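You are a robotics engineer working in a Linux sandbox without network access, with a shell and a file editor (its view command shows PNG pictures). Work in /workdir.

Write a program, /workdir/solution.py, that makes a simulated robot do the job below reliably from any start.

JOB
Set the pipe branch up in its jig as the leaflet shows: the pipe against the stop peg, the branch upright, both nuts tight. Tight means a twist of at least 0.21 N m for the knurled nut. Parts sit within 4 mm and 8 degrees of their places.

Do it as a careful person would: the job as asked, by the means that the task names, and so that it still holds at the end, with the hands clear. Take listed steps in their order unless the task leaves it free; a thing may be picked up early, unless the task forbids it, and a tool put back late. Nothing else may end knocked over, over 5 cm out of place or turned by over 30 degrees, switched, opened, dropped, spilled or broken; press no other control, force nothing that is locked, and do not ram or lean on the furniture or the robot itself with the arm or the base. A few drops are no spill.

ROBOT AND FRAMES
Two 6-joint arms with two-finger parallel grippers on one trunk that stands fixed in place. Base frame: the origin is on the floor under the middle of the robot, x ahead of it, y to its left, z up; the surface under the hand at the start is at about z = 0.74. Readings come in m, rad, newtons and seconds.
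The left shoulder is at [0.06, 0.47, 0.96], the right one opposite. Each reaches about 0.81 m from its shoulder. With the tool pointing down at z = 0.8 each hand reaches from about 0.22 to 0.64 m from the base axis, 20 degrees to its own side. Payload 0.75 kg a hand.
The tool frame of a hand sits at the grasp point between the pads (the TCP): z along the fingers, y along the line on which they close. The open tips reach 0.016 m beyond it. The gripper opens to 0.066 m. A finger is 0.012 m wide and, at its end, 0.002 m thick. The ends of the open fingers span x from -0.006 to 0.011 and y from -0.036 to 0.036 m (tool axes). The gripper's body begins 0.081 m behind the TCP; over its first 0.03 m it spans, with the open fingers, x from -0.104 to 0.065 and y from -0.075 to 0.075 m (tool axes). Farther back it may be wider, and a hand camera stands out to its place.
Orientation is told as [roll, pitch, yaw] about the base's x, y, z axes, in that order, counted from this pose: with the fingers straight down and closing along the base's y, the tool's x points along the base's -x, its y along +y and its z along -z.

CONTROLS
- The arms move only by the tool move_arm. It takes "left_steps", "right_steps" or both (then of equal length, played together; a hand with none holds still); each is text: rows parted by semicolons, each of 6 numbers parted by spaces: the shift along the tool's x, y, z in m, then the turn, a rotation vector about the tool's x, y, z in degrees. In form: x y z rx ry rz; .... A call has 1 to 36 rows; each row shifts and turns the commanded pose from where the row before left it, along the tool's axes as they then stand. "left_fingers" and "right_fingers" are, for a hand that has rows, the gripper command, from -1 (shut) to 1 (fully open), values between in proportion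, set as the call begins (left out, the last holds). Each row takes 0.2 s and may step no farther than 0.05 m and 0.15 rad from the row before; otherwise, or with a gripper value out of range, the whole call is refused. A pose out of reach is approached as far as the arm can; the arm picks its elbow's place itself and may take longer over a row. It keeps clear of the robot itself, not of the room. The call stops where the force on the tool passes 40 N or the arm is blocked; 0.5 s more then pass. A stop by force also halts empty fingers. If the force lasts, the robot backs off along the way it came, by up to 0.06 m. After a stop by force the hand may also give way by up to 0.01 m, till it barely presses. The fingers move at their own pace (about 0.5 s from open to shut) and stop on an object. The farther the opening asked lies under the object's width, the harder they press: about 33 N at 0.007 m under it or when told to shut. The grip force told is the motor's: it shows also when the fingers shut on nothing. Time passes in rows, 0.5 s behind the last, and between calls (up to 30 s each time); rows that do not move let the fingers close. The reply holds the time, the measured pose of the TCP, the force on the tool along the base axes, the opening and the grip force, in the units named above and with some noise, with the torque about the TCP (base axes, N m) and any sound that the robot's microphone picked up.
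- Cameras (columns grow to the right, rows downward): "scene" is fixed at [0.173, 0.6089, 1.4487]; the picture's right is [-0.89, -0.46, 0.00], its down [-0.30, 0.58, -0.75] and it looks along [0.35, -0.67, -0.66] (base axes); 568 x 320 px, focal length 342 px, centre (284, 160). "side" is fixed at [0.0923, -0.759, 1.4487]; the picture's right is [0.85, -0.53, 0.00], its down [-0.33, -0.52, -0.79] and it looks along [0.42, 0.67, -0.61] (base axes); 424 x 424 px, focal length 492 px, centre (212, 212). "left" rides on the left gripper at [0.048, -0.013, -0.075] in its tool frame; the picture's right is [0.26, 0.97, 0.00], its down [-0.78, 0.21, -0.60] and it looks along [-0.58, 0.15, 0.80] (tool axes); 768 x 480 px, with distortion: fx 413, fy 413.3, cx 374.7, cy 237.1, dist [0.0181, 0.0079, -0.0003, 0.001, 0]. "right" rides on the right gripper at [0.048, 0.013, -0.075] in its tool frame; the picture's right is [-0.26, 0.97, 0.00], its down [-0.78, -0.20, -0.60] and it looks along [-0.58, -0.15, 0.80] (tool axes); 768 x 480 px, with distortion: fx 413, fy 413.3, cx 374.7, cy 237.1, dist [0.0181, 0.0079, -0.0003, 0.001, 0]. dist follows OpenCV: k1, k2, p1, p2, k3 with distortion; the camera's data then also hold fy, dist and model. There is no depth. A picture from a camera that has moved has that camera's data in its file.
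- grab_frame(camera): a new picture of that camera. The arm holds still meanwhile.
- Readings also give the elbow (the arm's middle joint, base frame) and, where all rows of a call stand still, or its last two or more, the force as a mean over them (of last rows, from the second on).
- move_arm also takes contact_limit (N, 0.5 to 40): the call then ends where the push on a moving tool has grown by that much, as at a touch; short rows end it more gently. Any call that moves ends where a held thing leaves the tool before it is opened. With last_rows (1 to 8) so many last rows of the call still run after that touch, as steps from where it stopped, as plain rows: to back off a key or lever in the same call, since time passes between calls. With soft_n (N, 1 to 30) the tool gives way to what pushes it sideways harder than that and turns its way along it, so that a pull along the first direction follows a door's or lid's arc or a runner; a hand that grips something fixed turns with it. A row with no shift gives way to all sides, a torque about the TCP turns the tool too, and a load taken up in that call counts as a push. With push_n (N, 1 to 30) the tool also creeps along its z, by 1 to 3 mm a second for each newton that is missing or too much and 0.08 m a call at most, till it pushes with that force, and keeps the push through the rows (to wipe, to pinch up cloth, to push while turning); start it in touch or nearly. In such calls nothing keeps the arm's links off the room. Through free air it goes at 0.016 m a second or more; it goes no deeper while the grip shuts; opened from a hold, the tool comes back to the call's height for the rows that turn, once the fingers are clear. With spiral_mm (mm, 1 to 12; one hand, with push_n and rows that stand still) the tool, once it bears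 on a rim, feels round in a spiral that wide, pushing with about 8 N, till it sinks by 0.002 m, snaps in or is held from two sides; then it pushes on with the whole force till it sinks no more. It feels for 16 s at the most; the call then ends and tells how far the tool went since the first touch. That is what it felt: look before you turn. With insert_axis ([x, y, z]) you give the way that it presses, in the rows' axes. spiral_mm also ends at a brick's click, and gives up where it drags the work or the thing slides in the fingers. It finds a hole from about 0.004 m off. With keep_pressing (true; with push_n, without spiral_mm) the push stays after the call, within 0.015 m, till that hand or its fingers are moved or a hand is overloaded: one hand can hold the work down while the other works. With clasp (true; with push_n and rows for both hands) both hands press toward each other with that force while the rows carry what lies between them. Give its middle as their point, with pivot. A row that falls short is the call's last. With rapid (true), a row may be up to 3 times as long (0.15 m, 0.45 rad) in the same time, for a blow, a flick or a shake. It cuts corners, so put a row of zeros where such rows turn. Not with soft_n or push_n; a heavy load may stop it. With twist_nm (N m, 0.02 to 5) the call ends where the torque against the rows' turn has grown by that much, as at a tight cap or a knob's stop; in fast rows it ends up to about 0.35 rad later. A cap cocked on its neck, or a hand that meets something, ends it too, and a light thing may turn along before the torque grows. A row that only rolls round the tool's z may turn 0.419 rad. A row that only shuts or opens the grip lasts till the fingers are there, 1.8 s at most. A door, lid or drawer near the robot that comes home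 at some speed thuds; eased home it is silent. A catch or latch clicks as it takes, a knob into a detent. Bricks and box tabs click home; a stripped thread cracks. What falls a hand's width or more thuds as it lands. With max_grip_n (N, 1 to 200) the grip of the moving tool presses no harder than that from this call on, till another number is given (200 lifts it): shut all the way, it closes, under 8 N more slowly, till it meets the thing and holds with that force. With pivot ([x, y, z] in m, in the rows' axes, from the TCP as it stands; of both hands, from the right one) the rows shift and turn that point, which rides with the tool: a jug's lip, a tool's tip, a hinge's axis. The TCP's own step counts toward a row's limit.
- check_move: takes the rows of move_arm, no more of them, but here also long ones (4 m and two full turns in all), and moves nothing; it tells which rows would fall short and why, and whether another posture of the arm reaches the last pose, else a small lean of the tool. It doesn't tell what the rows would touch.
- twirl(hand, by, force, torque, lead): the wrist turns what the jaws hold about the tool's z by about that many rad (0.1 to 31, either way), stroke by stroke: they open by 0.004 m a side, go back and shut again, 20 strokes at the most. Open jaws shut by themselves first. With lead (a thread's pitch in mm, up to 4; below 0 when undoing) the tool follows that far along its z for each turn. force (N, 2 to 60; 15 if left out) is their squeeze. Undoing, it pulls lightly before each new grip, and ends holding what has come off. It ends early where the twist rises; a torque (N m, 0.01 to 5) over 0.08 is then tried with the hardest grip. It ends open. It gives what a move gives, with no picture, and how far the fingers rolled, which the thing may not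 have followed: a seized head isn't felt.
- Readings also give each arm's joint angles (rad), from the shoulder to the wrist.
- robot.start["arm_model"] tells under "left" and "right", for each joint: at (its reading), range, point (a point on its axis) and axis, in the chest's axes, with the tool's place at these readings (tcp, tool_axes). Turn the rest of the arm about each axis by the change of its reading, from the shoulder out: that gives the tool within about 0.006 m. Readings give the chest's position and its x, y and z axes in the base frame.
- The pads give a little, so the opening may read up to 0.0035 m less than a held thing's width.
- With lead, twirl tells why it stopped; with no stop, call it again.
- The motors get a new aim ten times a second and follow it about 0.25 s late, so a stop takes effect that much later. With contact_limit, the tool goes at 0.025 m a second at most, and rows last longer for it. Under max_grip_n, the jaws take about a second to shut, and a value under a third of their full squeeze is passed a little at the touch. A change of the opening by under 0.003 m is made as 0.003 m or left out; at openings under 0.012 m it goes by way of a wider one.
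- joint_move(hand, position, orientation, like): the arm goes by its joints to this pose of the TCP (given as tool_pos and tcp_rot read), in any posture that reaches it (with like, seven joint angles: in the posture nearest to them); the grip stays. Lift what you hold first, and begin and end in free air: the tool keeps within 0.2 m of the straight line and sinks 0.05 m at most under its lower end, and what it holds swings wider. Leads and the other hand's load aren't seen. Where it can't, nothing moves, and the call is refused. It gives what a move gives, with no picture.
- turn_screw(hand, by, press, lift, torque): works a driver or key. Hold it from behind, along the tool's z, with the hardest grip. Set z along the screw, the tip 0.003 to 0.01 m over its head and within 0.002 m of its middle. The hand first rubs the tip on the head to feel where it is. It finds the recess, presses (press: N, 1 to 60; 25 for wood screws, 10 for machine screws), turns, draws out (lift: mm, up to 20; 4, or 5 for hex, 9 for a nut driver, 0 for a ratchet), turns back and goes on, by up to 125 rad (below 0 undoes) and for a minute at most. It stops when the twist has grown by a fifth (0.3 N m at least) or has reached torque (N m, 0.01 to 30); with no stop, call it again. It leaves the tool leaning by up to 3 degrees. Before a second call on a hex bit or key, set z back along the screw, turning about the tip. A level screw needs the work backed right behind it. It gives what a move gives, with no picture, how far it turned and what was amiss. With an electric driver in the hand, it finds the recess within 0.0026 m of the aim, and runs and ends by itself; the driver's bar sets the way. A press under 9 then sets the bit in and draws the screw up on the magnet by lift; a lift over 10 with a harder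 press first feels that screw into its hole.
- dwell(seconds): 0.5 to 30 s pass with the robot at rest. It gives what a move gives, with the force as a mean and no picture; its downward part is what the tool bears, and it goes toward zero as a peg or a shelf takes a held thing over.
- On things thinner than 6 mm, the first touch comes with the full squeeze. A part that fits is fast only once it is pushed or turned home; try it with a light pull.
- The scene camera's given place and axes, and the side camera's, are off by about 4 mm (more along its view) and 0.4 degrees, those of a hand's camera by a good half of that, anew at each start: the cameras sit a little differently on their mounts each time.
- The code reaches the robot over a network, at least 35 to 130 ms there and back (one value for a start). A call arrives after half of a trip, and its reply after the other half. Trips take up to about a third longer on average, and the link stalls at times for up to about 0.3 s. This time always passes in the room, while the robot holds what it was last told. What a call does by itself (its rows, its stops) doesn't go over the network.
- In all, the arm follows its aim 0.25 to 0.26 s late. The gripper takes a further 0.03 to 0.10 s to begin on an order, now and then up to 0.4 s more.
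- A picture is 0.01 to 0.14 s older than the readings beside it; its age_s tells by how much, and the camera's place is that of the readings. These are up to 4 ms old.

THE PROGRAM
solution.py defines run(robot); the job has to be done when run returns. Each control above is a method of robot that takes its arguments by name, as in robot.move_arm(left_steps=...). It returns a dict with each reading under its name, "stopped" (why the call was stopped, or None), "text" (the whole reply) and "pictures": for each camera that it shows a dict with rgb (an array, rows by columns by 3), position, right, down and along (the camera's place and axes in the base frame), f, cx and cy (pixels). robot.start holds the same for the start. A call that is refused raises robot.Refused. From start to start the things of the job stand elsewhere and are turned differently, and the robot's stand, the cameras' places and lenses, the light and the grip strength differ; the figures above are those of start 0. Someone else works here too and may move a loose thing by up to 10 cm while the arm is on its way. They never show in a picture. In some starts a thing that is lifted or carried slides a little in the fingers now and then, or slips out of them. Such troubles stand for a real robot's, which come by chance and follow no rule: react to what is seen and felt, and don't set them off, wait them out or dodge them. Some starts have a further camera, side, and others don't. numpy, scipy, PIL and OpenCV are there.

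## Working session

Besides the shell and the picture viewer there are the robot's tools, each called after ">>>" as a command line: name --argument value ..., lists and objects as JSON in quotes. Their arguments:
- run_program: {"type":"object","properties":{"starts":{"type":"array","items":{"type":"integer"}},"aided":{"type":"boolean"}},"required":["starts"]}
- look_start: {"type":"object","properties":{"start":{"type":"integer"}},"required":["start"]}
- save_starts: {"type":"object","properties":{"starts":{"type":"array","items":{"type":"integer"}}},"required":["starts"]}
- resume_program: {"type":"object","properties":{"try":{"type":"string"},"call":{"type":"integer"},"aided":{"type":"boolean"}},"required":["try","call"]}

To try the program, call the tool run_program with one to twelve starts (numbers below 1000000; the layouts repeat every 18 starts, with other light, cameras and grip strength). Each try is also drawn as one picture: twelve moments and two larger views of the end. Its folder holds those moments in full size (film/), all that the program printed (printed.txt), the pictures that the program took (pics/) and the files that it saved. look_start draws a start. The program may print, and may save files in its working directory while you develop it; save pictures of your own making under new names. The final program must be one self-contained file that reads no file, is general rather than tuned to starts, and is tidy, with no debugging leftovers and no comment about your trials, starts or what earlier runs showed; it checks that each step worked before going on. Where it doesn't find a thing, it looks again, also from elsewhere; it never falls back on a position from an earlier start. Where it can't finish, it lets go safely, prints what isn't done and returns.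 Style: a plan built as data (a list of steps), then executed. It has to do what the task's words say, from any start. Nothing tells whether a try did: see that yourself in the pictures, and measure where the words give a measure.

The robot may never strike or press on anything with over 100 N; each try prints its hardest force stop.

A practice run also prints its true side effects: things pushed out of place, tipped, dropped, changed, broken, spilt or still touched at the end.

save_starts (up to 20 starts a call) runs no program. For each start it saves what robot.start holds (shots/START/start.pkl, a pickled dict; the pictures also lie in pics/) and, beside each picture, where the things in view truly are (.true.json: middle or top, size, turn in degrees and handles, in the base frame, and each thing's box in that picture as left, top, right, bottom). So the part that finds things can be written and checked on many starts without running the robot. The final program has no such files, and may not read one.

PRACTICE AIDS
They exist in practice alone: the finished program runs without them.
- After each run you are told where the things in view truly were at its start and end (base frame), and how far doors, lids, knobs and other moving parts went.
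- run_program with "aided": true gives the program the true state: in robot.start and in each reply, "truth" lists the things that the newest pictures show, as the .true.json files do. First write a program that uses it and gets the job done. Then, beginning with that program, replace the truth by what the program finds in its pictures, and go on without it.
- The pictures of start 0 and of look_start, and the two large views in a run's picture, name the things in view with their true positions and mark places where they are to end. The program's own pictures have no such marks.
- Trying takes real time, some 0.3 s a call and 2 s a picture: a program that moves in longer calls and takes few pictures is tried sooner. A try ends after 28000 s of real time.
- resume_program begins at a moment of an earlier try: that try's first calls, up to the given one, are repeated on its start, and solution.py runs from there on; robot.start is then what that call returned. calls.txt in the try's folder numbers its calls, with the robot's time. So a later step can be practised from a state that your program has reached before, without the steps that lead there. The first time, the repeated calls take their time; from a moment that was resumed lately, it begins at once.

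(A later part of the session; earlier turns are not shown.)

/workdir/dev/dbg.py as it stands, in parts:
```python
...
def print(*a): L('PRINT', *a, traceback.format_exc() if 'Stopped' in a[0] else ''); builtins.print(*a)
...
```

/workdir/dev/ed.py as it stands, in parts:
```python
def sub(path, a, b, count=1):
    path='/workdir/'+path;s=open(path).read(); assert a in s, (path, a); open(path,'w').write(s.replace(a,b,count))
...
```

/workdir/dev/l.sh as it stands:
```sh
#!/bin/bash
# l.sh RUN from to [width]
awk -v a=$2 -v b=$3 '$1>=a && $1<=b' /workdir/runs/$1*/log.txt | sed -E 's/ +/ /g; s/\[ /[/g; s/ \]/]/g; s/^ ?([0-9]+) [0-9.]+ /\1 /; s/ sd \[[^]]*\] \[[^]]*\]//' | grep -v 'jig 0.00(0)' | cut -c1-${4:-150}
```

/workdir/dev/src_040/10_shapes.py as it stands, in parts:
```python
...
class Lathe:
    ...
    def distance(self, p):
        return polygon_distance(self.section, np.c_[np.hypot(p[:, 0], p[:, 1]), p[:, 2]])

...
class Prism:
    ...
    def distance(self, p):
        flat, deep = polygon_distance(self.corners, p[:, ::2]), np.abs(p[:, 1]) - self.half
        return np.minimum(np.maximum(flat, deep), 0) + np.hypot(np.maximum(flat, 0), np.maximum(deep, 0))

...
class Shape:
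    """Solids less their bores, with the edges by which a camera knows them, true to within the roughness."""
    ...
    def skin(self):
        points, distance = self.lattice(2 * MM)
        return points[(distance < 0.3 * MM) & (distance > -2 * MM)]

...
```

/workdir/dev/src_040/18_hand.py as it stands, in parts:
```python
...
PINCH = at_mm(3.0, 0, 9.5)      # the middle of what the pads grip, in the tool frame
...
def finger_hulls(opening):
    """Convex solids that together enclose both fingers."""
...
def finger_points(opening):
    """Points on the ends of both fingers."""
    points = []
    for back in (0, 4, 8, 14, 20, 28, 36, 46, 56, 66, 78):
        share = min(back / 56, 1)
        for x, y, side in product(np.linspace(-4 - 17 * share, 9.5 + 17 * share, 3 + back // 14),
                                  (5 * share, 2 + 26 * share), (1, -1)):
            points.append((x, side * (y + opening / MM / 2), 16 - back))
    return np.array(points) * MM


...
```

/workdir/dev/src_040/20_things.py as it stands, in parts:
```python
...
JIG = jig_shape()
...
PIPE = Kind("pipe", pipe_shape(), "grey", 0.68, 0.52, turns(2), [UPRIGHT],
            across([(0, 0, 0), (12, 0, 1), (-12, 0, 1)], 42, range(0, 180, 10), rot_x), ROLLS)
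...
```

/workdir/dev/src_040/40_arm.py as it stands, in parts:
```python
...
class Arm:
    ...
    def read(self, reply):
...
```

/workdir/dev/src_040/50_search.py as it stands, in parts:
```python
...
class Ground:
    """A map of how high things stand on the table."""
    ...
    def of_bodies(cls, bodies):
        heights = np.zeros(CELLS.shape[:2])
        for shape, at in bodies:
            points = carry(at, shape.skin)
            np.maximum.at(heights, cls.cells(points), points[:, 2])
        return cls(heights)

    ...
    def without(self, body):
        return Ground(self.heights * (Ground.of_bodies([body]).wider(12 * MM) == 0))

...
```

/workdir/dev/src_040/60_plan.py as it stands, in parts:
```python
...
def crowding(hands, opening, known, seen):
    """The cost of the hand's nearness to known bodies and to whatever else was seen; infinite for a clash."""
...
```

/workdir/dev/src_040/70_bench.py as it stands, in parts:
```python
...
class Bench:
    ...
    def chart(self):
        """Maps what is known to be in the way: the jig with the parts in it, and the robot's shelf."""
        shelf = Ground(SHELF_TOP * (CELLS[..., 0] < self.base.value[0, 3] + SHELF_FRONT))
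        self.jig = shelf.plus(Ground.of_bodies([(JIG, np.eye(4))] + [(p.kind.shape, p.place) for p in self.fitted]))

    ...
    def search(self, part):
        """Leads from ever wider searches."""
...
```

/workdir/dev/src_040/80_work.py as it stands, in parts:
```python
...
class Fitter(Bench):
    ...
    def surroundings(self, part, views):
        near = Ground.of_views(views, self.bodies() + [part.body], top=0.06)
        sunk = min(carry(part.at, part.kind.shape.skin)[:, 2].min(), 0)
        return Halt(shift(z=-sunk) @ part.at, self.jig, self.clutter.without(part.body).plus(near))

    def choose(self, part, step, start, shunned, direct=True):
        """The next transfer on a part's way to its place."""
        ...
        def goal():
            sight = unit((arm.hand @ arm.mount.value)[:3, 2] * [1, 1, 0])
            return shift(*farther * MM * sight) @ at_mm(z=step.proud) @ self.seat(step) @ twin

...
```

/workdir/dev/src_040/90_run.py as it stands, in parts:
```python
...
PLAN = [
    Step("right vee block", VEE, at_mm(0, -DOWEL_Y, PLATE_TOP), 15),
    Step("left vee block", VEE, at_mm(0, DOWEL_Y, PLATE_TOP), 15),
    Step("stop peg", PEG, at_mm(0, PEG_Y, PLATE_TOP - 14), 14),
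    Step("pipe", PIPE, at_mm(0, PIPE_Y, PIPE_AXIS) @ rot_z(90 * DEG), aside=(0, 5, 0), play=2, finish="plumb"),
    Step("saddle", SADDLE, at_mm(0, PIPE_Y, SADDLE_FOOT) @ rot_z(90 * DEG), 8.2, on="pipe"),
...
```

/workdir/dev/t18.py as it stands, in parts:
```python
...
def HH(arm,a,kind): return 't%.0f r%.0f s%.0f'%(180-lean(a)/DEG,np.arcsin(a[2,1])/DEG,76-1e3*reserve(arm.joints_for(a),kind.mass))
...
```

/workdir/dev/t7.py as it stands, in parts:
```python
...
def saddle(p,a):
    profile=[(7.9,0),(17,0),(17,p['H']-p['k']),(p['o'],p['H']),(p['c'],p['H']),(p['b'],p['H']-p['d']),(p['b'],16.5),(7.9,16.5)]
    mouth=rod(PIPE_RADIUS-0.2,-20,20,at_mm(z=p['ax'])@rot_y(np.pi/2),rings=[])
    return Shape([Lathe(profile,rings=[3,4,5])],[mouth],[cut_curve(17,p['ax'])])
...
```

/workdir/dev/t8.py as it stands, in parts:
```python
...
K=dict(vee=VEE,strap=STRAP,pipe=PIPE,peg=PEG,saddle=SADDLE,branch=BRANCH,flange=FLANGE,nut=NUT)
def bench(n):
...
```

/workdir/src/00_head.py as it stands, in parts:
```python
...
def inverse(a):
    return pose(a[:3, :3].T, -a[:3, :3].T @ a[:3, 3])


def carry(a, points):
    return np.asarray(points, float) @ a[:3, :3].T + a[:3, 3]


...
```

```bash
cd /workdir && cat src/30_vision* && ls dev runs | head -150 | tr '\n' ' '
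```

```text
# ---------------------------------------------------------------- pictures

class Picture:
    """One camera picture, with its lens."""

    def __init__(self, data):
        self.rgb = data["rgb"]
        self.size = np.array(self.rgb.shape[1::-1])
        self.focal = np.array([data["f"], data.get("fy", data["f"])])
        self.centre = np.array([data["cx"], data["cy"]])
        self.dist = np.array(data.get("dist", np.zeros(5)), float)
        axes = Rotation.from_matrix(np.array([data["right"], data["down"], data["along"]]).T)
        self.told = pose(axes.as_matrix(), data["position"])
        tone = cv2.GaussianBlur(100 * np.sqrt((self.rgb.astype(np.float32) + 12) / 255), (0, 0), 0.8)
        self.slopes = [cv2.Sobel(tone, cv2.CV_32F, *d, scale=1 / 8) for d in ((1, 0), (0, 1))]
        self.grain = float(np.median(np.linalg.norm(self.slopes[0][::4, ::4], axis=2))) + 0.05
        self.fingers = []
        self.open_view = np.ones(self.rgb.shape[:2], np.uint8)

    @cached_property
    def colours(self):
        """Log red and log blue against green, and log brightness."""
        log = np.log(cv2.GaussianBlur(self.rgb.astype(np.float32), (0, 0), 1.0) + 8)
        return np.dstack([log[..., 0] - log[..., 1], log[..., 2] - log[..., 1], log.mean(2)]).astype(np.float16)

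    def cover(self, hulls, seen_at):
        """Notes the hand's own fingers, convex solids whose frame lies at seen_at before the camera."""
        for hull in hulls:
            self.fingers.append(hull.faces @ inverse(seen_at))
            p = carry(seen_at, hull.corners)
            pixels = p[:, :2] / np.maximum(p[:, 2:], 3 * MM) * self.focal + self.centre
            cv2.fillConvexPoly(self.open_view, cv2.convexHull(np.rint(pixels).astype(np.int32)), 0)
        self.open_view = cv2.erode(self.open_view, np.ones((7, 7), np.uint8))

    def sees(self, p):
        """Which points in the camera's frame are in the picture and not behind a finger."""
        seen = self.shows(self.project(p))
        for faces in self.fingers:
            rate = p @ faces[:, :3].T + 1e-12
            reach = (0.6 * MM - faces[:, 3]) / rate
            enter = np.where(rate < 0, reach, 0).max(1)
            leave = np.where(rate > 0, reach, 1).min(1)
            seen &= enter > np.minimum(leave, 1)
        return seen

    def project(self, p):
        """Pixels of points in the camera's frame; far outside where they can't be seen."""
        depth = np.maximum(p[..., 2], 1e-4)
        x, y = p[..., 0] / depth, p[..., 1] / depth
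        k1, k2, p1, p2, k3 = self.dist
        r2 = np.minimum(x * x + y * y, 3)
        gain = 1 + r2 * (k1 + r2 * (k2 + r2 * k3))
        u = x * gain + 2 * p1 * x * y + p2 * (r2 + 2 * x * x)
        v = y * gain + 2 * p2 * x * y + p1 * (r2 + 2 * y * y)
        return np.where(p[..., 2:] > 0.01, np.stack([u, v], -1) * self.focal + self.centre, -1e4)

    def shows(self, pixels, border=3):
        return ((pixels > border) & (pixels < self.size - 1 - border)).all(-1)

    def edge_strength(self, pixels, normals, offsets):
        """How clearly the picture has an edge across each normal, at these offsets along it."""
        across = along = 0
        tangents = normals[:, ::-1] * [1, -1]
        for aside in (-1.3, 0, 1.3):
            at = (pixels + aside * tangents)[:, None] + offsets[:, None] * normals[:, None]
            gx, gy = (cv2.remap(s, at.astype(np.float32), None, cv2.INTER_LINEAR) for s in self.slopes)
            across = across + gx * normals[:, None, :1] + gy * normals[:, None, 1:]
            along = along + gx * tangents[:, None, :1] + gy * tangents[:, None, 1:]
        across, along = (np.linalg.norm(g, axis=2) / (3 * self.grain) for g in (across, along))
        return across, across ** 2 / (across ** 2 + 5 * along ** 2 + 1e-6)


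@dataclass
class Trace:
    """The visible edge points of a shape in a picture."""
    points: np.ndarray
    pixels: np.ndarray
    normals: np.ndarray
    edge: np.ndarray
    slope: np.ndarray       # pixels along the normal for a small step of the shape in its own frame


def trace(picture, shape, seen_at, screens=(), spacing=4.0):
    """seen_at is the shape's pose in the camera's frame; screens are (shape, pose) that may hide it."""
    eye = inverse(seen_at)[:3, 3]
    points, tangents, edge = shape.edges(eye)
    pixels = picture.project(carry(seen_at, points))
    way = (picture.project(carry(seen_at, points + tangents * 1e-4)) - pixels) * 10
    length = np.linalg.norm(way, axis=1)
    keep = picture.shows(pixels) & (length > 0.2)
    count = np.floor(np.cumsum(np.where(keep, length, 0)) / spacing)
    keep = np.flatnonzero(keep & (np.diff(count, prepend=-1) > 0))
    keep = keep[picture.sees(carry(seen_at, points[keep])) & (shape.bored(points[keep]) < 0.1 * MM)]
    keep = keep[~shape.hides(points[keep], eye)]
    nearer = points + 3 * MM * unit(eye - points)       # where two things touch, neither hides the other's edge
    for screen, at in screens:
        keep = keep[~screen.hides(carry(inverse(at) @ seen_at, nearer[keep]), inverse(at)[:3, 3])]
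    points, pixels, normals = points[keep], pixels[keep], unit(way[keep])[:, ::-1] * [1, -1]
    moved = picture.project(carry(seen_at, points[:, None] + 1e-5 * np.eye(3))) - pixels[:, None]
    pull = (moved * normals[:, None]).sum(2) / 1e-5
    return Trace(points, pixels, normals, edge[keep], np.c_[pull, np.cross(points, pull)])


def edge_peaks(picture, traced, reach):
    """The likeliest edges along each normal: their offsets and how much each counts."""
    offsets = np.arange(-reach - 1, reach + 1.1, 0.5)
    strength, aligned = picture.edge_strength(traced.pixels, traced.normals, offsets)
    before, here, after = strength[:, :-4], strength[:, 2:-2], strength[:, 4:]
    peak = (here >= strength[:, 1:-3]) & (here > strength[:, 3:-1]) & (here > before) & (here > after)
    offset = offsets[2:-2] + 0.5 * (before - after) / np.minimum(before + after - 2 * here, -1e-6)
    clear = np.maximum(here - 1, 0)
    weight = peak * aligned[:, 2:-2] * clear / (clear + 3)
    best = np.argsort(-weight, axis=1)[:, :min(6, 2 + reach // 3)]
    return np.take_along_axis(np.where(peak, offset, 0), best, 1), np.take_along_axis(weight, best, 1)


@dataclass
class Fit:
    """Where a shape lies in the camera's frame, and how well the picture tells it."""
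    at: np.ndarray
    step: np.ndarray        # the step from the guess, in the shape's frame
    info: np.ndarray        # information from the picture about that step, ...
    pull: np.ndarray        # ... and info times the step that the picture alone would take
    support: float          # mean weight of the edges found under the shape's edge points
    count: int
    score: float

    @property
    def good(self):
        return self.count >= 20 and self.support > 0.3

    @property
    def plain(self):
        return self.count >= 50 and self.support > 0.4


CLUTTER = 0.12      # the weight of the edges that chance puts near a point
PAR = 0.8           # what a point has to score to speak for a fit


def converge(slope, offset, weight, share, starts, widths):
    """Draws trial steps (in standard deviations) onto the edges through ever narrower windows."""
    steps = starts
    for width in widths:
        miss = offset - (steps @ slope.T)[..., None]
        near = weight * np.exp(-0.5 * (miss / width) ** 2)
        total = near.sum(2)
        aim = (near * offset).sum(2) / (total + 1e-9)
        trust = share * total / (total + CLUTTER) / width ** 2
        info = (slope.T * trust[:, None]) @ slope + np.eye(slope.shape[1])
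        steps = np.linalg.solve(info, ((trust * aim) @ slope)[..., None])[..., 0]
    score = (share * (np.log1p(total / CLUTTER) - PAR)).sum(1) - 0.5 * (steps ** 2).sum(1)
    best = score.argmax()
    return steps[best], trust[best], aim[best], total[best], score[best]


def trial_steps(slope, offset, weight, share, start, reach):
    """The most promising of many steps along the directions that move the outline most."""
    _, sizes, ways = np.linalg.svd(slope / np.sqrt(len(slope)), full_matrices=False)
    ways = ways[:4][sizes[:4] > 0.8]
    if not len(ways):
        return start[None]
    draws = np.random.default_rng(0).normal(size=(min(40 * 5 ** len(ways), 3000), len(ways)))
    steps = start + 1.2 * draws @ ways
    few = np.arange(0, len(slope), 1 + len(slope) // 250)
    width = np.clip(sizes[0] / 5, 1.2, 3)
    grid = np.arange(-reach - 8, reach + 9)
    near = weight[few, None] * np.exp(-0.5 * ((grid[:, None] - offset[few, None]) / width) ** 2)
    table = (share[few, None] * len(slope) / len(few)) * np.log1p(near.max(2) / (2 * CLUTTER))
    column = np.clip(np.rint(steps @ slope[few].T) - grid[0], 0, len(grid) - 1).astype(int)
    score = table[np.arange(len(few)), column].sum(1) - 0.5 * (steps ** 2).sum(1)
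    return np.vstack([start, steps[np.argsort(-score)[:11]]])


def fit(picture, shape, guess, spread, screens=(), start=np.zeros(6), rounds=3):
    """Fits a shape to the picture's edges.

    guess is its pose in the camera's frame and spread the covariance
    of the step that may be needed from there; the search begins at the step start.
    """
    values, vectors = np.linalg.eigh(spread)
    root = (vectors * np.sqrt(np.maximum(values, 0)))[:, values > 1e-14]
    step = np.linalg.pinv(root) @ start
    for number in range(rounds):
        at = guess @ nudge(root @ step)
        traces = trace(picture, shape, at, screens)
        if len(traces.edge) < 8:
            return Fit(guess, np.zeros(6), np.zeros((6, 6)), np.zeros(6), 0.0, 0, 0.0)
        slope = traces.slope @ root
        blur = np.percentile(np.linalg.norm(slope, axis=1), 80)
        fine = np.hypot(0.65, shape.roughness * np.median(np.linalg.norm(traces.slope[:, :3], axis=1)))
        reach = int(np.clip(3 * blur, 1, (42, 5, 1)[min(number, 2)]) + 4 * fine + 0.5)
        offset, weight = edge_peaks(picture, traces, reach)
        share = 1 / (1 + 0.08 * np.bincount(traces.edge)[traces.edge])
        starts, widths = step[None], [1.4 * fine, 1.15 * fine, fine, fine]
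        offset = offset + (slope @ step)[:, None]
        if number == 0:
            starts = trial_steps(slope, offset, weight, share, step, reach)
        if number < 2:
            widths = [w for w in (3.0, 2.4, 1.9, 1.5, 1.2) if widths[0] < w < min(blur + 0.5, reach / 4)] + widths
        step, trust, aim, found, score = converge(slope, offset, weight, share, starts, widths)
    weighted = traces.slope.T * trust
    return Fit(guess @ nudge(root @ step), root @ step, weighted @ traces.slope, weighted @ aim,
               float(np.minimum(found, 1).mean()), len(found), float(score))
dev: built.py dbg.py e1.py e2.py e3.py e4.py e5.py e6.py e7.py e8.py e9.py ed.py fitfinger.py fitfinger2.py geo.py inspects.pkl jigfits.pkl jl.py kfit.py kin.py l.sh lib.py logged.py mask.py mk.py mont.py ov.py pm.py rec.py refit.py s.sh shapefit.py sinks.py solution_040.py src_028 src_029 src_034 src_036 src_036pre src_037 src_038 src_039 src_040 st.py sv.py t1.py t10.py t11.py t12.py t13.py t14.py t15.py t16.py t17.py t18.py t19.py t2.py t20.py t21.py t22.py t23.py t24.py t25.py t26.py t27.py t28.py t29.py t3.py t30.py t31.py t32.py t33.py t34.py t35.py t36.py t37.py t38.py t4.py t5.py t6.py t7.py t8.py t9.py  runs: 002_start1 003_start0 004_start0 004_start1 005_start0 006_start0 006_start2 006_start3 007_start12 007_start2 007_start8 008_start12 008_start8 009_start8 010_start8 011_start0 012_start0 013_start0 013_start1 013_start10 013_start11 013_start2 013_start3 013_start4 013_start5 013_start6 013_start7 013_start8 013_start9 014_start12 014_start13 014_start14 014_start15 014_start16 014_start17 015_start3 015_start4 016_start3 016_start4 017_start3 018_start3 019_start2 020_start2 021_start0 021_start2 021_start8 022_start0 022_start2 022_start8 023_start2 024_start0 024_start2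 024_start8 025_start0 025_start2 025_start4 025_start8 026_start0 026_start2 026_start4 027_start0 027_start13 027_start2 027_start8 
```

```bash
cd /workdir && cat > dev/t40.py <<'EOF'
"""t40.py RUNPREFIX… : saddle heading errors along the way"""
import re,sys,glob
for pre in sys.argv[1:]:
  for d in sorted(glob.glob('/workdir/runs/'+pre+'*')):
    try: txt=open(d+'/log.txt').read()
    except: continue
    m=re.search(r'STEP 4 saddle(.*?)(STEP 5|ENOUGH|$)',txt,re.S)
    if not m: continue
    o=[];sd=''
    for l in m.group(1).splitlines():
        s=re.search(r'\] saddle .* sd \[.*?\] \[(.*?)\]',l)
        if s: sd=s.group(1).split()[-1]
        k=re.search(r'(inspected True|load True|load False|SITS \w+) .*? h(-?[\d.]+) l([\d.]+).*truth (.*?) \[.*yaw (-?[\d.]+)',l)
        if k:
            e=(float(k.group(2))-float(k.group(5))+90)%180-90
            o.append('%s%+.0f(%s)'%(k.group(1)[0],e,sd) + (' true %+.1f'%((float(k.group(5)))%180-90) if k.group(1)[0]=='S' else ''))
    print(d.split('/')[-1],' '.join(o))
EOF
python dev/t40.py 035 036 037 038 039 041; grep -n "saddle" runs/039_start55/log.txt | head -30 | cut -c1-220
```

```text
035_start22 i-3(5.7) l-3(1.4) l-3(1.3) l-3(1.3) l-2(1.3) S-2(1.9) true +2.0
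035_start24 i-0(4.4) i+1(5.5) l+0(1.5) l+2(1.6) l+2(1.6) l+1(1.6) S+1(2.) true -1.0
035_start28 i-3(6.1) l-2(1.5) l-3(1.6) l-3(1.6) l-3(1.6) S-3(2.) true +3.0
035_start29 i-2(5.6) l-1(1.3) l-1(1.2) l-1(1.1) l-0(1.) S-0(1.7) true +1.0
035_start30 i-1(4.5) l+0(1.1) l+1(0.9) l-0(0.8) l+0(0.7) S+1(1.5) true +0.0
035_start32 i+1(5.5) l-1(1.3) l-1(1.1) l-1(1.) l-1(1.) S-1(1.7) true +1.0
036_start34 i+1(4.7) l+2(1.5) l+2(1.6) l+2(1.6) l+2(1.6) S+2(2.) true -2.0
036_start35 i-2(5.7) l-2(1.5) l-2(1.4) l-2(1.4) l-2(1.4) l-2(1.4) l-2(1.4) l-2(1.3) l-2(1.3) l-2(1.3) l-1(1.3) l-1(1.3) l-2(1.3) l-2(1.3) l-2(1.3) l-1(1.3) S-1(2.) true +1.0
036_start36 i-1(5.6) l-2(1.5) l-3(1.4) l-2(1.4) l-2(1.4) S-2(2.) true +2.0
036_start37 i+2(5.7) l+0(1.4) l+0(1.4) l-0(1.3) l-0(1.3) S-0(1.9) true +0.0
036_start38 i+2(5.6) l+0(1.4) l+1(1.3) l+1(1.2) l+0(1.2) S+0(1.9) true +0.0
036_start39 i+0(4.2) l-1(1.2) l+0(1.1) l+0(1.) l+0(0.9) S-0(1.7) true +0.0
036_start40 i-3(5.8) l-3(1.4) l-3(1.3) l-3(1.3) l-3(1.2) S-2(1.9) true +2.0
036_start41 i+3(5.8) i+1(5.7) l+1(1.5) l+1(1.6) l+1(1.6) l+1(1.6) S+0(2.) true +0.0
037_start43 i+1(5.1) l+2(1.5) i+2(6.1) l+3(1.5) l+3(1.6) l+3(1.6) l+3(1.6) S+2(2.) true -2.0
037_start46 i+3(7.1) l+5(1.5) i-90(0.5) l+86(1.5) l+8(1.5) l+9(1.6) l+9(1.6) S+7(2.) true -7.0
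037_start47 i+1(5.6) l-0(4.9) l+3(3.2) l+1(1.7) i+0(5.6) l-1(1.3) i+0(0.5) l-1(1.2) l+0(1.) l+0(0.9) i+0(0.5) l-3(1.1) l+3(1.) l+4(0.9) l+4(0.8) S+2(1.8) true -3.0
037_start48 i-1(4.4) i+1(3.6) l+0(1.1) i+0(4.5) l+0(1.) l-0(0.9) l-0(0.8) l+0(0.7) S+0(1.4) true +0.0
037_start49 i-1(5.7) l-1(1.3) i-58(4.4) l+86(1.4) l+0(1.4) l+1(1.4) i+0(0.5) l-2(1.4) l+7(1.2) l+7(1.2) l+8(1.1) S+6(1.7) true -8.0
038_start38 i+2(5.6) l+0(1.4) l+1(1.3) l-0(1.2) l+0(1.1) S+0(2.2) true +0.0
038_start42 i-3(4.8) l+1(1.2) l+1(1.1) l+1(1.) i+0(5.5) l+1(1.3) i+2(5.7) l+1(1.4) l+2(1.3) l+1(1.2) l+1(1.1) S+1(1.8) true -1.0
038_start44 i+1(5.4) l-1(1.3) l-0(1.2) l+0(1.1) l+0(1.) S+0(1.9) true +0.0
038_start45 i-1(5.5) l-0(1.3) l-0(1.2) l+0(1.2) l+0(1.1) l+0(1.1) l-0(1.) l-0(1.) l-0(1.) S-0(1.8) true +0.0
038_start50 i+1(5.6) l-1(1.3) l+1(1.1) l+1(1.1) l+1(1.) S+1(2.) true -1.0
038_start51 i-2(5.4) l-2(1.5) l-2(1.5) l-1(1.5) l-1(1.5) S-1(2.) true +1.0
038_start52 i+1(4.7) l+2(1.5) l+3(1.6) l+2(1.6) l+2(1.6) S+2(2.) true -2.0
038_start53 i+2(5.6) l-2(1.5) l-2(1.4) l-2(1.4) l-2(1.4) S-2(2.) true +2.0
038_start54 i+4(5.7) l-1(1.5) l-0(1.4) l-0(1.4) l+0(1.4) S+0(2.) true +0.0
039_start55 i+2(5.7) l+1(1.4) l+1(1.3) l+1(1.3) l+1(1.2) l+1(1.2) S+1(1.9) true -1.0
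039_start56 i+1(5.7) l+0(1.4) l+0(1.3) l+1(1.2) l+0(1.2) S+0(1.9) true +0.0
039_start57 i+1(4.3) l-0(1.2) l+0(1.1) l-0(1.) l+0(0.9) S+0(1.7) true +0.0
039_start58 i-3(5.7) l-2(1.4) l-2(1.3) l-1(1.3) l-2(1.2) S-2(1.9) true +2.0
039_start59 i+1(6.5) i-1(6.6) l+0(1.5) l+3(1.6) l+3(1.6) l+3(1.6) S+2(2.) true -2.0
039_start60 i-0(4.4) l+0(1.1) l+1(0.9) l+1(0.9) i+2(5.4) l+2(1.3) l+1(1.2) l+1(1.1) l+0(1.1) S+0(1.8) true +0.0
039_start61 i+0(5.) l+0(1.5) l+0(1.6) l+1(1.6) l+0(1.6) l+0(1.6) l+0(1.7) l+0(1.7) l+0(1.7) l+0(1.7) l+0(1.8) l+0(1.8) l+0(1.8) S+0(2.) true +0.0
039_start62 i+1(5.4) l-1(1.3) l-0(1.2) l-1(1.1) l-0(1.) S-0(2.) true +1.0
039_start63 i-1(5.4) l+1(1.3) l+1(1.2) l+1(1.2) l+1(1.1) S+1(1.8) true -1.0
041_start100 i+7(8.3) l+7(1.5) l+7(1.6) l+7(1.6) l+7(1.6) S+7(2.) true -7.0
041_start108 i-4(5.7) l-3(1.5) l-3(1.4) l-3(1.4) l-3(1.4) S-2(2.) true +2.0
430: 245  402.6  ===== STEP 4 saddle (real 589 s, cpu 90 s)
431: 245  402.6  inspect saddle [-145.2  -31.7    0. ] h0.0 l0.0
436: 249  411.0   [247] saddle 0.63(159) step [-0.5  0.2 -1.1] [ -0.2  -0.4 -12.9] -> [-145.9  -31.5   -0.5] h-11.1 l0.3 sd [1.1 1.  0.9] [0.6 0.6 9.2]
437: 249  411.0   [249] saddle 0.57(162) step [ 1.4  0.9 -0.7] [ -0.2   0.2 -23.8] -> [-145.1  -31.1   -0.9] h-27.2 l0.1 sd [0.7 0.8 0.7] [0.5 0.5 6.9]
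438: 249  411.0   [247] saddle 0.73(161) step [ 0.1  0.7 -0.3] [-0.1  0.1  0.1] -> [-145.7  -31.3   -1. ] h123.2 l0.2 sd [0.9 1.  0.6] [0.4 0.4 7.4]
439: 249  411.0   [249] saddle 0.63(160) step [-0.6 -1.2 -0.1] [0.2 0.2 2.2] -> [-145.   -31.2   -1.1] h124.6 l0.3 sd [0.7 0.7 0.6] [0.4 0.4 5.7]
441: 249  411.0  inspected True [-145.   -31.2   -1.1] h124.6 l0.3 | truth branch saddle [-146.  -31.   15.] err [ 1.  -0.1 -1.1] yaw 123.0 tilt 0
446: 251  414.5   [251] saddle 0.70(266) step [0.3 0.1 0.1] [-0.1 -0.2 -0. ] -> [-145.3  -30.8   -1. ] h124.4 l0.1 sd [0.3 0.3 0.5] [0.3 0.4 4.4]
449: 253  416.3   [253] saddle 0.71(317) step [-0.1  0.4  0.7] [ 0.  -0.1 -0.2] -> [-145.4  -30.9   -0.6] h124.3 l0.1 sd [0.3 0.4 0.4] [0.3 0.3 3.6]
457: 259  423.9    [259] saddle 0.68(325) step [-0.3  0.2  1. ] [-0.2 -0.  -0.4] -> [-145.7  -31.5   40.2] h124.0 l0.2 sd [0.2 0.3 0.3] [0.4 0.4 1.4]
458: 259  423.9   load True [-145.7  -31.5   40.2] h124.0 l0.2 | truth branch saddle [-146.  -31.   55.] err [ 0.3 -0.6  0.2] yaw 123.0 tilt 0
464: 261  427.6     [261] saddle 0.56(323) step [-0.   0.1  0. ] [ 0.1  0.  -0.1] -> [  1.1  -1.8 106.4] h89.9 l0.6 sd [0.2 0.2 0.2] [0.4 0.4 1.3]
465: 261  427.6    load True [  1.1  -1.8 106.4] h89.9 l0.6 | truth branch saddle [  2.  -1. 122.] err [-0.8 -0.7 -0.6] yaw 89.0 tilt 1
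469: 263  429.3     [263] saddle 0.54(324) step [-0.   0.1  0.1] [-0.1 -0.1  0. ] -> [ 3.3  0.3 89.5] h89.9 l1.1 sd [0.2 0.2 0.2] [0.4 0.4 1.3]
470: 263  429.3    load True [ 3.3  0.3 89.5] h89.9 l1.1 | truth branch saddle [  3.   1. 106.] err [ 0.1 -0.9 -1.5] yaw 89.0 tilt 1
485: 275  446.5     [275] saddle 0.55(323) step [ 0.  -0.1 -0. ] [-0.   0.1 -0.2] -> [ 1.9 -0.9 73.7] h90.2 l0.4 sd [0.2 0.2 0.2] [0.4 0.4 1.2]
486: 275  446.5    load True [ 1.9 -0.9 73.7] h90.2 l0.4 | truth branch saddle [ 2. -1. 89.] err [-0.1 -0.  -0.3] yaw 89.0 tilt 0
491: 278  449.8    [278] saddle 0.55(311) step [-0.4  0.7  0.1] [ 2.1  1.1 -0.3] -> [ 1.1 -0.5 71.3] h90.2 l1.7 sd [0.2 0.2 0.2] [0.4 0.4 1.2]
492: 278  449.8   load True [ 1.1 -0.5 71.3] h90.2 l1.7 | truth branch saddle [ 2.  0. 87.] err [-0.4 -0.4 -0.7] yaw 89.0 tilt 2
498: 282  458.2   [282] saddle 0.70(264) step [ 0.2 -0.  -0.6] [ 0.5 -0.2 -0.5] -> [ 1.1 -0.3 70.8] h89.9 l2.1 sd [0.3 0.4 0.5] [0.5 0.6 1.9]
499: 282  458.2  SITS True [ 1.1 -0.3 70.8] h89.9 l2.1 | truth branch saddle [ 1.  0. 86.] err [ 0.7 -0.3 -0.2] yaw 89.0 tilt 2
1166: 687 1575.7   [685] saddle 0.60(180) step [-2.2  0.5 -1. ] [-1.9  0.1 -0.5] -> [ 0.6 -1.8 70.2] h89.7 l0.3 sd [0.9 0.8 0.8] [0.6 0.7 2.1]
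1167: 687 1575.7   [687] saddle 0.73(162) step [ 1.3 -0.6  0.1] [-0.  -0.2  0.3] -> [ 0.8 -1.1 70.3] h89.9 l0.2 sd [0.6 0.6 0.6] [0.5 0.5 1.9]
1168: 687 1575.7  SEEN saddle True [ 0.8 -1.1 70.3] h89.9 l0.2 | truth branch saddle [ 0.  0. 86.] err [ 0.8 -1.1 -0.7] yaw 90.0 tilt 0
1201: 705 1602.2     [705] saddle 0.71(9) step [-0.6 -1.6  0.6] [ 0.3 -0.1 -0. ] -> [ 0.8 -1.1 70.2] h89.9 l0.2 sd [1.  1.  0.7] [1.1 1.1 2.1]
1206: 707 1604.0     [707] saddle 0.64(31) step [ 0.2  0.  -0.1] [ 0.3  0.2 -0. ] -> [ 0.8 -1.1 70.2] h89.9 l0.2 sd [1.  1.  0.7] [1.1 1.1 2.1]
1230: 720 1626.5     [720] saddle 0.00(0) step [0. 0. 0.] [0. 0. 0.] -> [ 0.8 -1.1 70.2] h89.9 l0.2 sd [1.3 1.3 0.7] [1.5 1.5 2.4]
1235: 722 1628.1     [722] saddle 0.86(10) step [ 0.1  0.1 -0. ] [-0.  0.  0.] -> [ 0.8 -1.1 70.2] h89.9 l0.2 sd [1.3 1.3 0.7] [1.5 1.5 2.4]
```

```bash
cd /workdir && cat dev/ed.py && sed -n 1,40p dev/t8.py && cat dev/mk.py && sed -n 1,200p src/50_search.py | sed -n '/class Ground/,$p'
```

```text
def sub(path, a, b, count=1):
    path='/workdir/'+path;s=open(path).read(); assert a in s, (path, a); open(path,'w').write(s.replace(a,b,count))
def cut(path, start, end, new):
    path='/workdir/'+path;s=open(path).read(); i=s.index(start); j=s.index(end,i) if end else len(s); open(path,'w').write(s[:i]+new+s[j:])
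"""planning feasibility on the true layouts"""
from sv import *
import os
K=dict(vee=VEE,strap=STRAP,pipe=PIPE,peg=PEG,saddle=SADDLE,branch=BRANCH,flange=FLANGE,nut=NUT)
def bench(n):
    class R: start=sstart(n)
    b=Fitter(R,PLAN);arms={a.name:a for a in b.arms};f=f'/tmp/bench{n}.pkl'
    if not os.path.exists(f):
        V=[View(arms[l[0]],l[2]) for l in slog(n)]
        for h in arms:
            vs=[v for v in V if v.arm.name==h]
            for v in vs: v.resume().check_mount()
            arms[h].wood=wood_colour(vs);b.calibrate(vs)
        for v in V: v.resume().check_jig((),3)
        P=[]
        for k,at in tparts(n):
            at=shift(-.0025)@at
            if k in('pipe','strap','saddle'):
                p=Part(K[k],b.belief);vs=sorted(V,key=lambda v:np.linalg.norm(v.picture.project(carry(inverse(v.camera),at[:3,3]))-[384,200]))[:3]
                b.identify(p,vs,at,1.5);at=p.at
            P.append((k,at))
        pickle.dump(([g.value for g in b.belief.guesses[:7]],Ground.of_views(V,b.bodies()).heights,P),open(f,'wb'))
    vals,h,P=pickle.load(open(f,'rb'))
    for g,v in zip(b.belief.guesses,vals): g.value=v
    b.clutter=Ground(h)
    return b,P
if __name__=='__main__':
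  Ground.of_views_=Ground.of_views
  for n in map(int,sys.argv[1:]):
    Ground.of_views=Ground.of_views_
    b,P=bench(n);out=[];Ground.of_views=lambda *a,**k:Ground.of_bodies([])
    b.leads=lambda kind,*a:[at for k,at in P if K[k] is kind]
    out.append(str([s.name for s in PLAN if b.hemmed_in(s)]))
    for step in PLAN:
        c=[(k,at) for k,at in P if K[k] is step.kind];o=[]
        for k,at in c:
            p=Part(step.kind,step.place,b.belief);p.guess.value=at
            txt=''
            for _ in range(4):
                start=b.surroundings(p,[]);t=b.choose(p,step,start,[])
#!/usr/bin/env python
"""mk.py [extra files or NAME=VALUE ...]: builds solution.py from src plus extra dev files / settings"""
import sys,glob
code=''.join(open(f).read() for f in sorted(glob.glob('/workdir/src/*.py')))
for f in sys.argv[1:]: code+='\n\n'+(f if '=' in f else open(f).read())+'\n'
open('/workdir/solution.py','w').write(code)
compile(code,'solution.py','exec')
print(len(code.splitlines()),'lines')
class Ground:
    """A map of how high things stand on the table."""

    def __init__(self, heights):
        self.heights, self.widened = heights.astype(np.float32), {}

    @staticmethod
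    def cells(points):
        index = np.rint((points[..., :2] - MAP_AREA[0]) / CELL).astype(int)
        return tuple(np.clip(index[..., k], 0, CELLS.shape[k] - 1) for k in (0, 1))

    @classmethod
    def of_bodies(cls, bodies):
        heights = np.zeros(CELLS.shape[:2])
        for shape, at in bodies:
            points = carry(at, shape.skin)
            np.maximum.at(heights, cls.cells(points), points[:, 2])
        return cls(heights)

    @classmethod
    def of_views(cls, views, known, top=0.27):
        """Whatever is not table in any view is taken to stand there, as high as that goes on."""
        bare = Stain(views, "wood", known, trim=5)
        heights = np.zeros(CELLS.shape[:2])
        standing = np.ones(heights.shape, bool)
        for z in np.r_[np.arange(0.002, 0.06, 0.005), np.arange(0.06, top, 0.015)]:
            if not standing.any():
                break
            points = np.c_[CELLS[standing], np.full(standing.sum(), z)]
            points = np.resize(points, (len(points) // 1000 + 1, 1000, 3))
            free, seen = (c.ravel()[:standing.sum()] for c in bare.counts(points))
            standing[standing] = (free < 0.5 + 0.1 * seen) & (seen > (0.5 if z < 0.1 else -1))
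            heights[standing] = z
        return cls(cv2.medianBlur(heights.astype(np.float32), 3))

    def wider(self, margin):
        if margin not in self.widened:
            size = 2 * round(margin / CELL) + 1
            self.widened[margin] = cv2.dilate(self.heights, cv2.getStructuringElement(cv2.MORPH_ELLIPSE, (size, size)))
        return self.widened[margin]

    def plus(self, other):
        return Ground(np.maximum(self.heights, other.heights))

    def without(self, body):
        return Ground(self.heights * (Ground.of_bodies([body]).wider(12 * MM) == 0))

    def depth(self, points, margin):
        """How deep the lowest of each row of points lies in the ground, widened by a margin."""
        return (self.wider(margin)[self.cells(points)] - points[..., 2]).max(-1)
```

```bash
cd /workdir/dev && export OMP_NUM_THREADS=1 && ls /tmp/bench*.pkl | wc -l && cat sv.py | head -12 && cat lib.py | head && (time python t18.py pipe,saddle,nut,branch,flange,strap,peg,vee 0 1 2 3 4 5 6 7 8 > /tmp/before_a.txt & python t18.py pipe,saddle,nut,branch,flange,strap,peg,vee 9 10 11 12 13 14 15 16 17 > /tmp/before_b.txt; wait); cat /tmp/before_a.txt /tmp/before_b.txt | grep -E '^[0-9]+ pipe' | cut -c1-170
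```

```text
18
from lib import *
def slog(n): return pickle.load(open(f'/workdir/runs/{"013" if n<12 else "014"}_start{n}/log.pkl','rb'))
def sstart(n): return pickle.load(open(f'/workdir/shots/{n}/start.pkl','rb'))
def truths(n):
    out={}
    for l in slog(n):
        for t in l[3] or []: out[(t['name'],tuple(t['centre']))]=t
    return list(out.values())
OX={0:(0,0),1:(5,0),2:(5,5),3:(5,5),4:(5,10),5:(5,10),6:(5,5),7:(0,0),8:(5,5),9:(5,5),10:(5,5),11:(5,5),12:(0,5),13:(0,0),14:(0,0),15:(0,-5),16:(0,0),17:(0,10)}
def b2w(n): return shift(-0.4685-OX[n%18][0]/100,0.06-OX[n%18][1]/100,-0.74)
NAMES={'vee block':'vee','clamp strap':'strap','drilled pipe':'pipe','stop peg':'peg','branch saddle':'saddle','short branch pipe':'branch','pipe flange':'flange','knurled nut':'nut'}
def tpose(t,n):
import os,glob,pickle,json,sys,time
def load(upto='99'):
    code=''.join(open(f).read() for f in sorted(glob.glob('/workdir/src/*.py')) if f.split('/')[-1][:2]<=upto)
    open('/workdir/dev/built.py','w').write(code)
load()
sys.path.insert(0,'/workdir/dev')
from built import *
from mont import mont,zoom
np.set_printoptions(precision=2,suppress=True,linewidth=200)
def draw(pic,items,box=None,s=2,gamma=0.7):
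0 pipe  [r c5 w42 t20 r2 s60 > t15 r0 s71 sw0]
1 pipe  [r c7 w42 t23 r10 s59 > t25 r10 s73 sw0]
2 pipe  [r c8 w42 t24 r10 s57 > t25 r10 s76 sw0]
3 pipe  [r c8 w42 t24 r10 s57 > t25 r10 s76 sw0]
4 pipe  [r c11 w42 t31 r11 s54 > t31 r10 s79 sw0]
5 pipe  [r c11 w42 t26 r8 s55 > t25 r10 s79 sw0]
6 pipe  [r c9 w42 t18 r11 s51 > t25 r20 s76 sw0]
7 pipe  [r c8 w42 t19 r8 s57 > t15 r0 s70 sw0]
8 pipe  [r c12 w42 t18 r11 s65 > t18 r10 s76 sw0]
9 pipe  [r c8 w42 t24 r10 s57 > t25 r10 s77 sw0]
10 pipe  [r c11 w42 t15 r9 s66 > t18 r10 s77 sw0]
11 pipe  [r c10 w42 t7 r-3 s57 > t21 r20 s77 sw0]
12 pipe  [r c29 w42 t18 r-17 s65 > t31 r30 s75 L20] [r c13 w42 t22 r0 s74 > t30 r20 s71 sw0]
13 pipe  [r c9 w42 t21 r21 s47 > t20 r20 s71 sw0]
14 pipe  [r c5 w42 t10 r3 s60 > t8 r0 s72 sw0]
15 pipe  [r c21 w42 t24 r-19 s47 > t33 r30 s64 L40] [r c9 w42 t18 r-10 s70 > t33 r30 s64 sw0]
16 pipe  [r c5 w42 t24 r10 s51 > t25 r10 s69 sw0]
17 pipe  [r c11 w42 t18 r10 s62 > t18 r10 s77 sw0]
real	3m7.700s
user	3m2.522s
sys	0m1.110s
```

```bash
cd /workdir/dev && export OMP_NUM_THREADS=1 && python - <<'EOF'
from ed import *
sub('src/18_hand.py','''                                  (5 * share, 2 + 26 * share), (1, -1)):''','''                                  np.linspace(5 * share, 2 + 26 * share, 2 + (back > 14)), (1, -1)):''')
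EOF
python -c "import lib" && (time python t18.py pipe,saddle,nut,branch,flange,strap,peg,vee 0 1 2 3 4 5 6 7 8 > /tmp/after_a.txt & (sleep 3; python t18.py pipe,saddle,nut,branch,flange,strap,peg,vee 9 10 11 12 13 14 15 16 17 > /tmp/after_b.txt); wait); cat /tmp/before_a.txt /tmp/before_b.txt > /tmp/before.txt;  cat /tmp/after_a.txt /tmp/after_b.txt > /tmp/after.txt; wc -l /tmp/before.txt /tmp/after.txt; diff /tmp/before.txt /tmp/after.txt | grep '^[<>]' | cut -c1-140 | head -70
```

```text
  252 /tmp/before.txt
  252 /tmp/after.txt
  504 total
< 5 pipe  [r c11 w42 t26 r8 s55 > t25 r10 s79 sw0]
> 5 pipe  [r c12 w42 t31 r18 s56 > t30 r20 s78 sw0]
real	3m39.286s
user	3m30.484s
sys	0m1.346s
```

```bash
cd /workdir/dev && export OMP_NUM_THREADS=1 && cat > t41.py <<'EOF'
"""exact clearance of the fingers from the jig for the planned pipe grips"""
from t8 import *
from t18 import shelf,HH
def clearance(hand,opening):
    s=Shape(finger_hulls(opening));pts=JIG.skin[JIG.skin[:,2]>0.05]
    return s.distance(carry(inverse(hand),pts)).min()*1e3
if __name__=='__main__':
  keep=Ground.of_views
  for n in map(int,sys.argv[1:]):
    Ground.of_views=keep
    b,P=bench(n);Ground.of_views=lambda *a,**k:Ground.of_bodies([])
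    for step in PLAN[:3]:
        p=b.parts[step.name];p.guess.value=step.place;b.fitted.append(p)
    for k,at in P:
        if k in('vee','peg'): b.clutter=b.clutter.without((K[k].shape,at))
    b.chart()
    step=PLAN[3];p=b.parts['pipe'];p.guess.value=[at for k,at in P if k=='pipe'][0]
    for _ in range(4):
        t=b.choose(p,step,b.surroundings(p,[]),[])
        h=t.goal@t.grip
        print(n,t.arm.name,'c%.1f'%t.cost,HH(t.arm,p.at@t.grip,PIPE),'>',HH(t.arm,h,PIPE),'pinch',(h@PINCH)[:3,3]*1e3,'z',h[:3,2],'clear shut %.1f open %.1f'%(clearance(h,.042),clearance(h,.056)),'crowd',crowding(h[None],.056,b.jig,Ground.of_bodies([])),flush=True)
        if t.final: break
        p.guess.value=t.goal
EOF
python t41.py $(seq 0 17); grep -n "CELL\b" ../src/*.py | head -3; ./l.sh 039_start58 0 1000 200 | sed -n '/STEP 3/,/STEP 4/p' | grep -E 'PLAN|inch|hover|crept|SUNK|SITS' | tail -22 | cut -c1-190
```

```text
0 right c5.4 t20 r2 s60 > t15 r0 s71 pinch [ 0.  -1.1 57.9] z [ 0.    0.26 -0.97] clear shut 12.2 open 12.2 crowd [0.]
1 right c7.0 t23 r10 s59 > t25 r10 s73 pinch [ 0.  -1.1 57.9] z [ 0.16  0.38 -0.91] clear shut 6.5 open 6.5 crowd [0.]
2 right c8.1 t24 r10 s57 > t25 r10 s76 pinch [ 0.  -1.1 57.9] z [ 0.16  0.38 -0.91] clear shut 6.5 open 6.5 crowd [0.]
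3 right c8.0 t24 r10 s57 > t25 r10 s76 pinch [ 0.  -1.1 57.9] z [ 0.16  0.38 -0.91] clear shut 6.5 open 6.5 crowd [0.]
4 right c11.3 t31 r11 s54 > t31 r10 s79 pinch [ 0.  -1.1 57.9] z [ 0.15  0.5  -0.85] clear shut -1.7 open -1.7 crowd [0.61]
5 right c11.5 t31 r18 s56 > t30 r20 s78 pinch [ -0.  -13.1  57.9] z [ 0.32  0.38 -0.87] clear shut 1.7 open 0.1 crowd [0.06]
6 right c8.7 t18 r11 s51 > t25 r20 s76 pinch [ 0.  -1.1 57.9] z [ 0.33  0.26 -0.91] clear shut 16.2 open 16.2 crowd [0.]
7 right c8.2 t19 r8 s57 > t15 r0 s70 pinch [ -0.  -13.1  57.9] z [ 0.    0.26 -0.97] clear shut 0.6 open 0.6 crowd [0.]
8 right c12.2 t18 r11 s65 > t18 r10 s76 pinch [ -0.  -13.1  57.9] z [ 0.17  0.26 -0.95] clear shut 2.4 open 2.4 crowd [0.]
9 right c8.3 t24 r10 s57 > t25 r10 s77 pinch [ 0.  -1.1 57.9] z [ 0.16  0.38 -0.91] clear shut 6.5 open 6.5 crowd [0.]
10 right c11.3 t15 r9 s66 > t18 r10 s77 pinch [ 0.  -1.1 57.9] z [ 0.17  0.26 -0.95] clear shut 14.0 open 14.0 crowd [0.]
11 right c10.1 t7 r-3 s57 > t21 r20 s77 pinch [-0.  -1.1 57.9] z [ 0.34  0.13 -0.93] clear shut 22.0 open 22.0 crowd [0.]
12 right c28.7 t18 r-17 s65 > t31 r30 s75 pinch [-0.   8.9 57.9] z [ 0.5  -0.13 -0.86] clear shut 26.4 open 26.4 crowd [0.]
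12 right c12.6 t22 r0 s74 > t30 r20 s71 pinch [-0.  -1.1 57.9] z [ 0.32  0.38 -0.87] clear shut 9.6 open 9.6 crowd [0.]
13 right c9.4 t21 r21 s47 > t20 r20 s71 pinch [ 0.  -1.1 57.9] z [ 0.34 -0.   -0.94] clear shut 26.9 open 26.9 crowd [0.]
14 right c5.2 t10 r3 s60 > t8 r0 s72 pinch [ 0.  -1.1 57.9] z [ 0.    0.13 -0.99] clear shut 23.4 open 23.4 crowd [0.]
15 right c20.7 t24 r-19 s47 > t33 r30 s64 pinch [ 0.   8.9 57.9] z [ 0.48  0.26 -0.84] clear shut 28.2 open 28.2 crowd [0.]
15 right c9.4 t18 r-10 s70 > t33 r30 s64 pinch [ 0.  -1.1 57.9] z [ 0.48  0.26 -0.84] clear shut 18.6 open 18.6 crowd [0.]
16 right c5.1 t24 r10 s51 > t25 r10 s69 pinch [ 0.  -1.1 57.9] z [ 0.16  0.38 -0.91] clear shut 6.5 open 6.5 crowd [0.]
17 right c11.3 t18 r10 s62 > t18 r10 s77 pinch [ -0.  -13.1  57.9] z [ 0.17  0.26 -0.95] clear shut 2.4 open 2.4 crowd [0.]
../src/50_search.py:128:CELL = 3 * MM
../src/50_search.py:129:CELLS = table_grid(MAP_AREA, CELL)
../src/50_search.py:140:        index = np.rint((points[..., :2] - MAP_AREA[0]) / CELL).astype(int)
200 inch (-4 0 0 2 3 -6)>(0 0 4 7 -7 -12) [-1.3 0.9 58.8] tilt31 roll10 lag [6.6 -0.8 21.9] F [8.2 11.5 2.7] w 43.0
201 inch (-5 0 0 3 5 -7)>(-2 -4 7 3 -3 -4) [-0.9 -0.1 59.2] tilt31 roll10 lag [8.4 -3.1 21.4] F [4.6 10.8 -4.4] w 43.0
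201 crept 2.2 2.3
202 inch (-3 4 0 2 2 -4)>(-1 0 -5 4 16 -7) [-2.6 -0.9 60.] tilt31 roll10 lag [10.1 -3.8 17.5] F [-3.5 0.9 -2.2] w 43.0
203 inch (-3 3 0 1 -6 -0)>(0 2 -6 1 8 0) [-3.2 -0.8 60.3] tilt31 roll10 lag [12.4 -4.6 15.5] F [-1.3 3.6 -1.7] w 43.0
204 inch (-3 3 0 0 -8 1)>(0 0 0 0 -1 0) [-3. -0.7 60.4] tilt31 roll10 lag [14.5 -5.7 14.3] F [-11.2 -1.7 0.3] w 43.0
205 inch (-3 3 0 0 -7 1)>(0 2 6 0 -25 -7) [-0.2 0.4 58.8] tilt32 roll11 lag [14.2 -7.8 14.5] F [1.5 8.7 0.9] w 43.0
206 inch (-2 3 0 -1 6 2)>(0 0 0 0 2 -2) [-0.5 0.2 58.6] tilt31 roll11 lag [14.4 -9.5 12.] F [-0.2 7.9 -1.3] w 43.0
207 inch (-2 3 0 -2 4 4)>(0 0 3 4 -7 -3) [-0.3 0.8 58.3] tilt32 roll11 lag [14.4 -11.6 10.] F [5.9 14.2 5.5] w 43.0
208 inch (-3 3 0 -2 7 3)>(0 3 -12 -4 17 7) [-1. 0.4 59.2] tilt31 roll10 lag [15. -13.7 7.3] F [-3.7 6.4 -2.1] w 43.2
209 inch (-3 3 0 -2 3 3)>(-2 4 -5 0 2 0) [0.1 -0.4 58.2] tilt31 roll10 lag [15.3 -15.8 5.3] F [5.5 15.9 7.6] w 43.0
209 SUNK [0. 1.9 0.4] Fz 7.6
211 inch (-1 -1 0 0 5 -1)>(1 1 -4 3 2 0) [-0.2 0.2 59.5] tilt31 roll10 lag [15.6 -16.5 5.1] F [2.7 13.4 1.6] w 43.0
212 inch (-2 -1 0 0 6 -2)>(0 0 0 0 0 -2) [-0.2 0.2 59.5] tilt31 roll10 lag [15.7 -17.8 5.2] F [1.8 14.7 2.] w 43.0
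213 inch (-2 -1 0 0 6 -2)>(0 2 -5 0 9 0) [-1.1 -0.2 59.2] tilt31 roll10 lag [16.5 -18.6 5.] F [10.3 21.8 -0.4] w 43.2
214 inch (-2 -0 0 1 3 -3)>(0 0 0 0 0 0) [-1.1 -0.2 59.2] tilt31 roll10 lag [16.9 -19.8 5.] F [11.6 23.1 1.4] w 43.2
215 inch (-2 -0 0 1 3 -3)>(0 0 0 2 0 -2) [-1.3 0. 59.3] tilt31 roll10 lag [17.6 -21.1 5.2] F [10.1 22.4 0.4] w 43.2
216 inch (-2 -0 0 1 3 -3)>(0 -2 4 2 -4 -3) [-1.3 0.1 59.6] tilt31 roll10 lag [18.3 -22.4 5.1] F [10.3 24.7 1.3] w 43.2
217 inch (-2 -0 0 1 3 -3)>(0 0 1 3 0 -4) [-1.7 0.3 59.3] tilt31 roll10 lag [18.9 -23.6 5.1] F [13.6 27. 3.6] w 43.2
218 inch (-2 -0 0 1 2 -3)>(-2 0 2 0 -2 -2) [-0.7 -0.8 58.7] tilt31 roll10 lag [19.6 -24.7 5.1] F [8.5 23.9 3.] w 43.2
219 inch (-2 -0 0 1 2 -2)>(0 0 -7 0 21 -8) [-3. -1.7 59.6] tilt31 roll10 lag [21.6 -24.3 3.7] F [-0.5 14. 0.2] w 43.3
223 SITS True [-0.1 -1.1 58.9] h90.0 l0.5 | truth drilled pipe [0. -1. 58.] err [-0.1 -0.1 0.9] yaw -90.0 tilt 0
```

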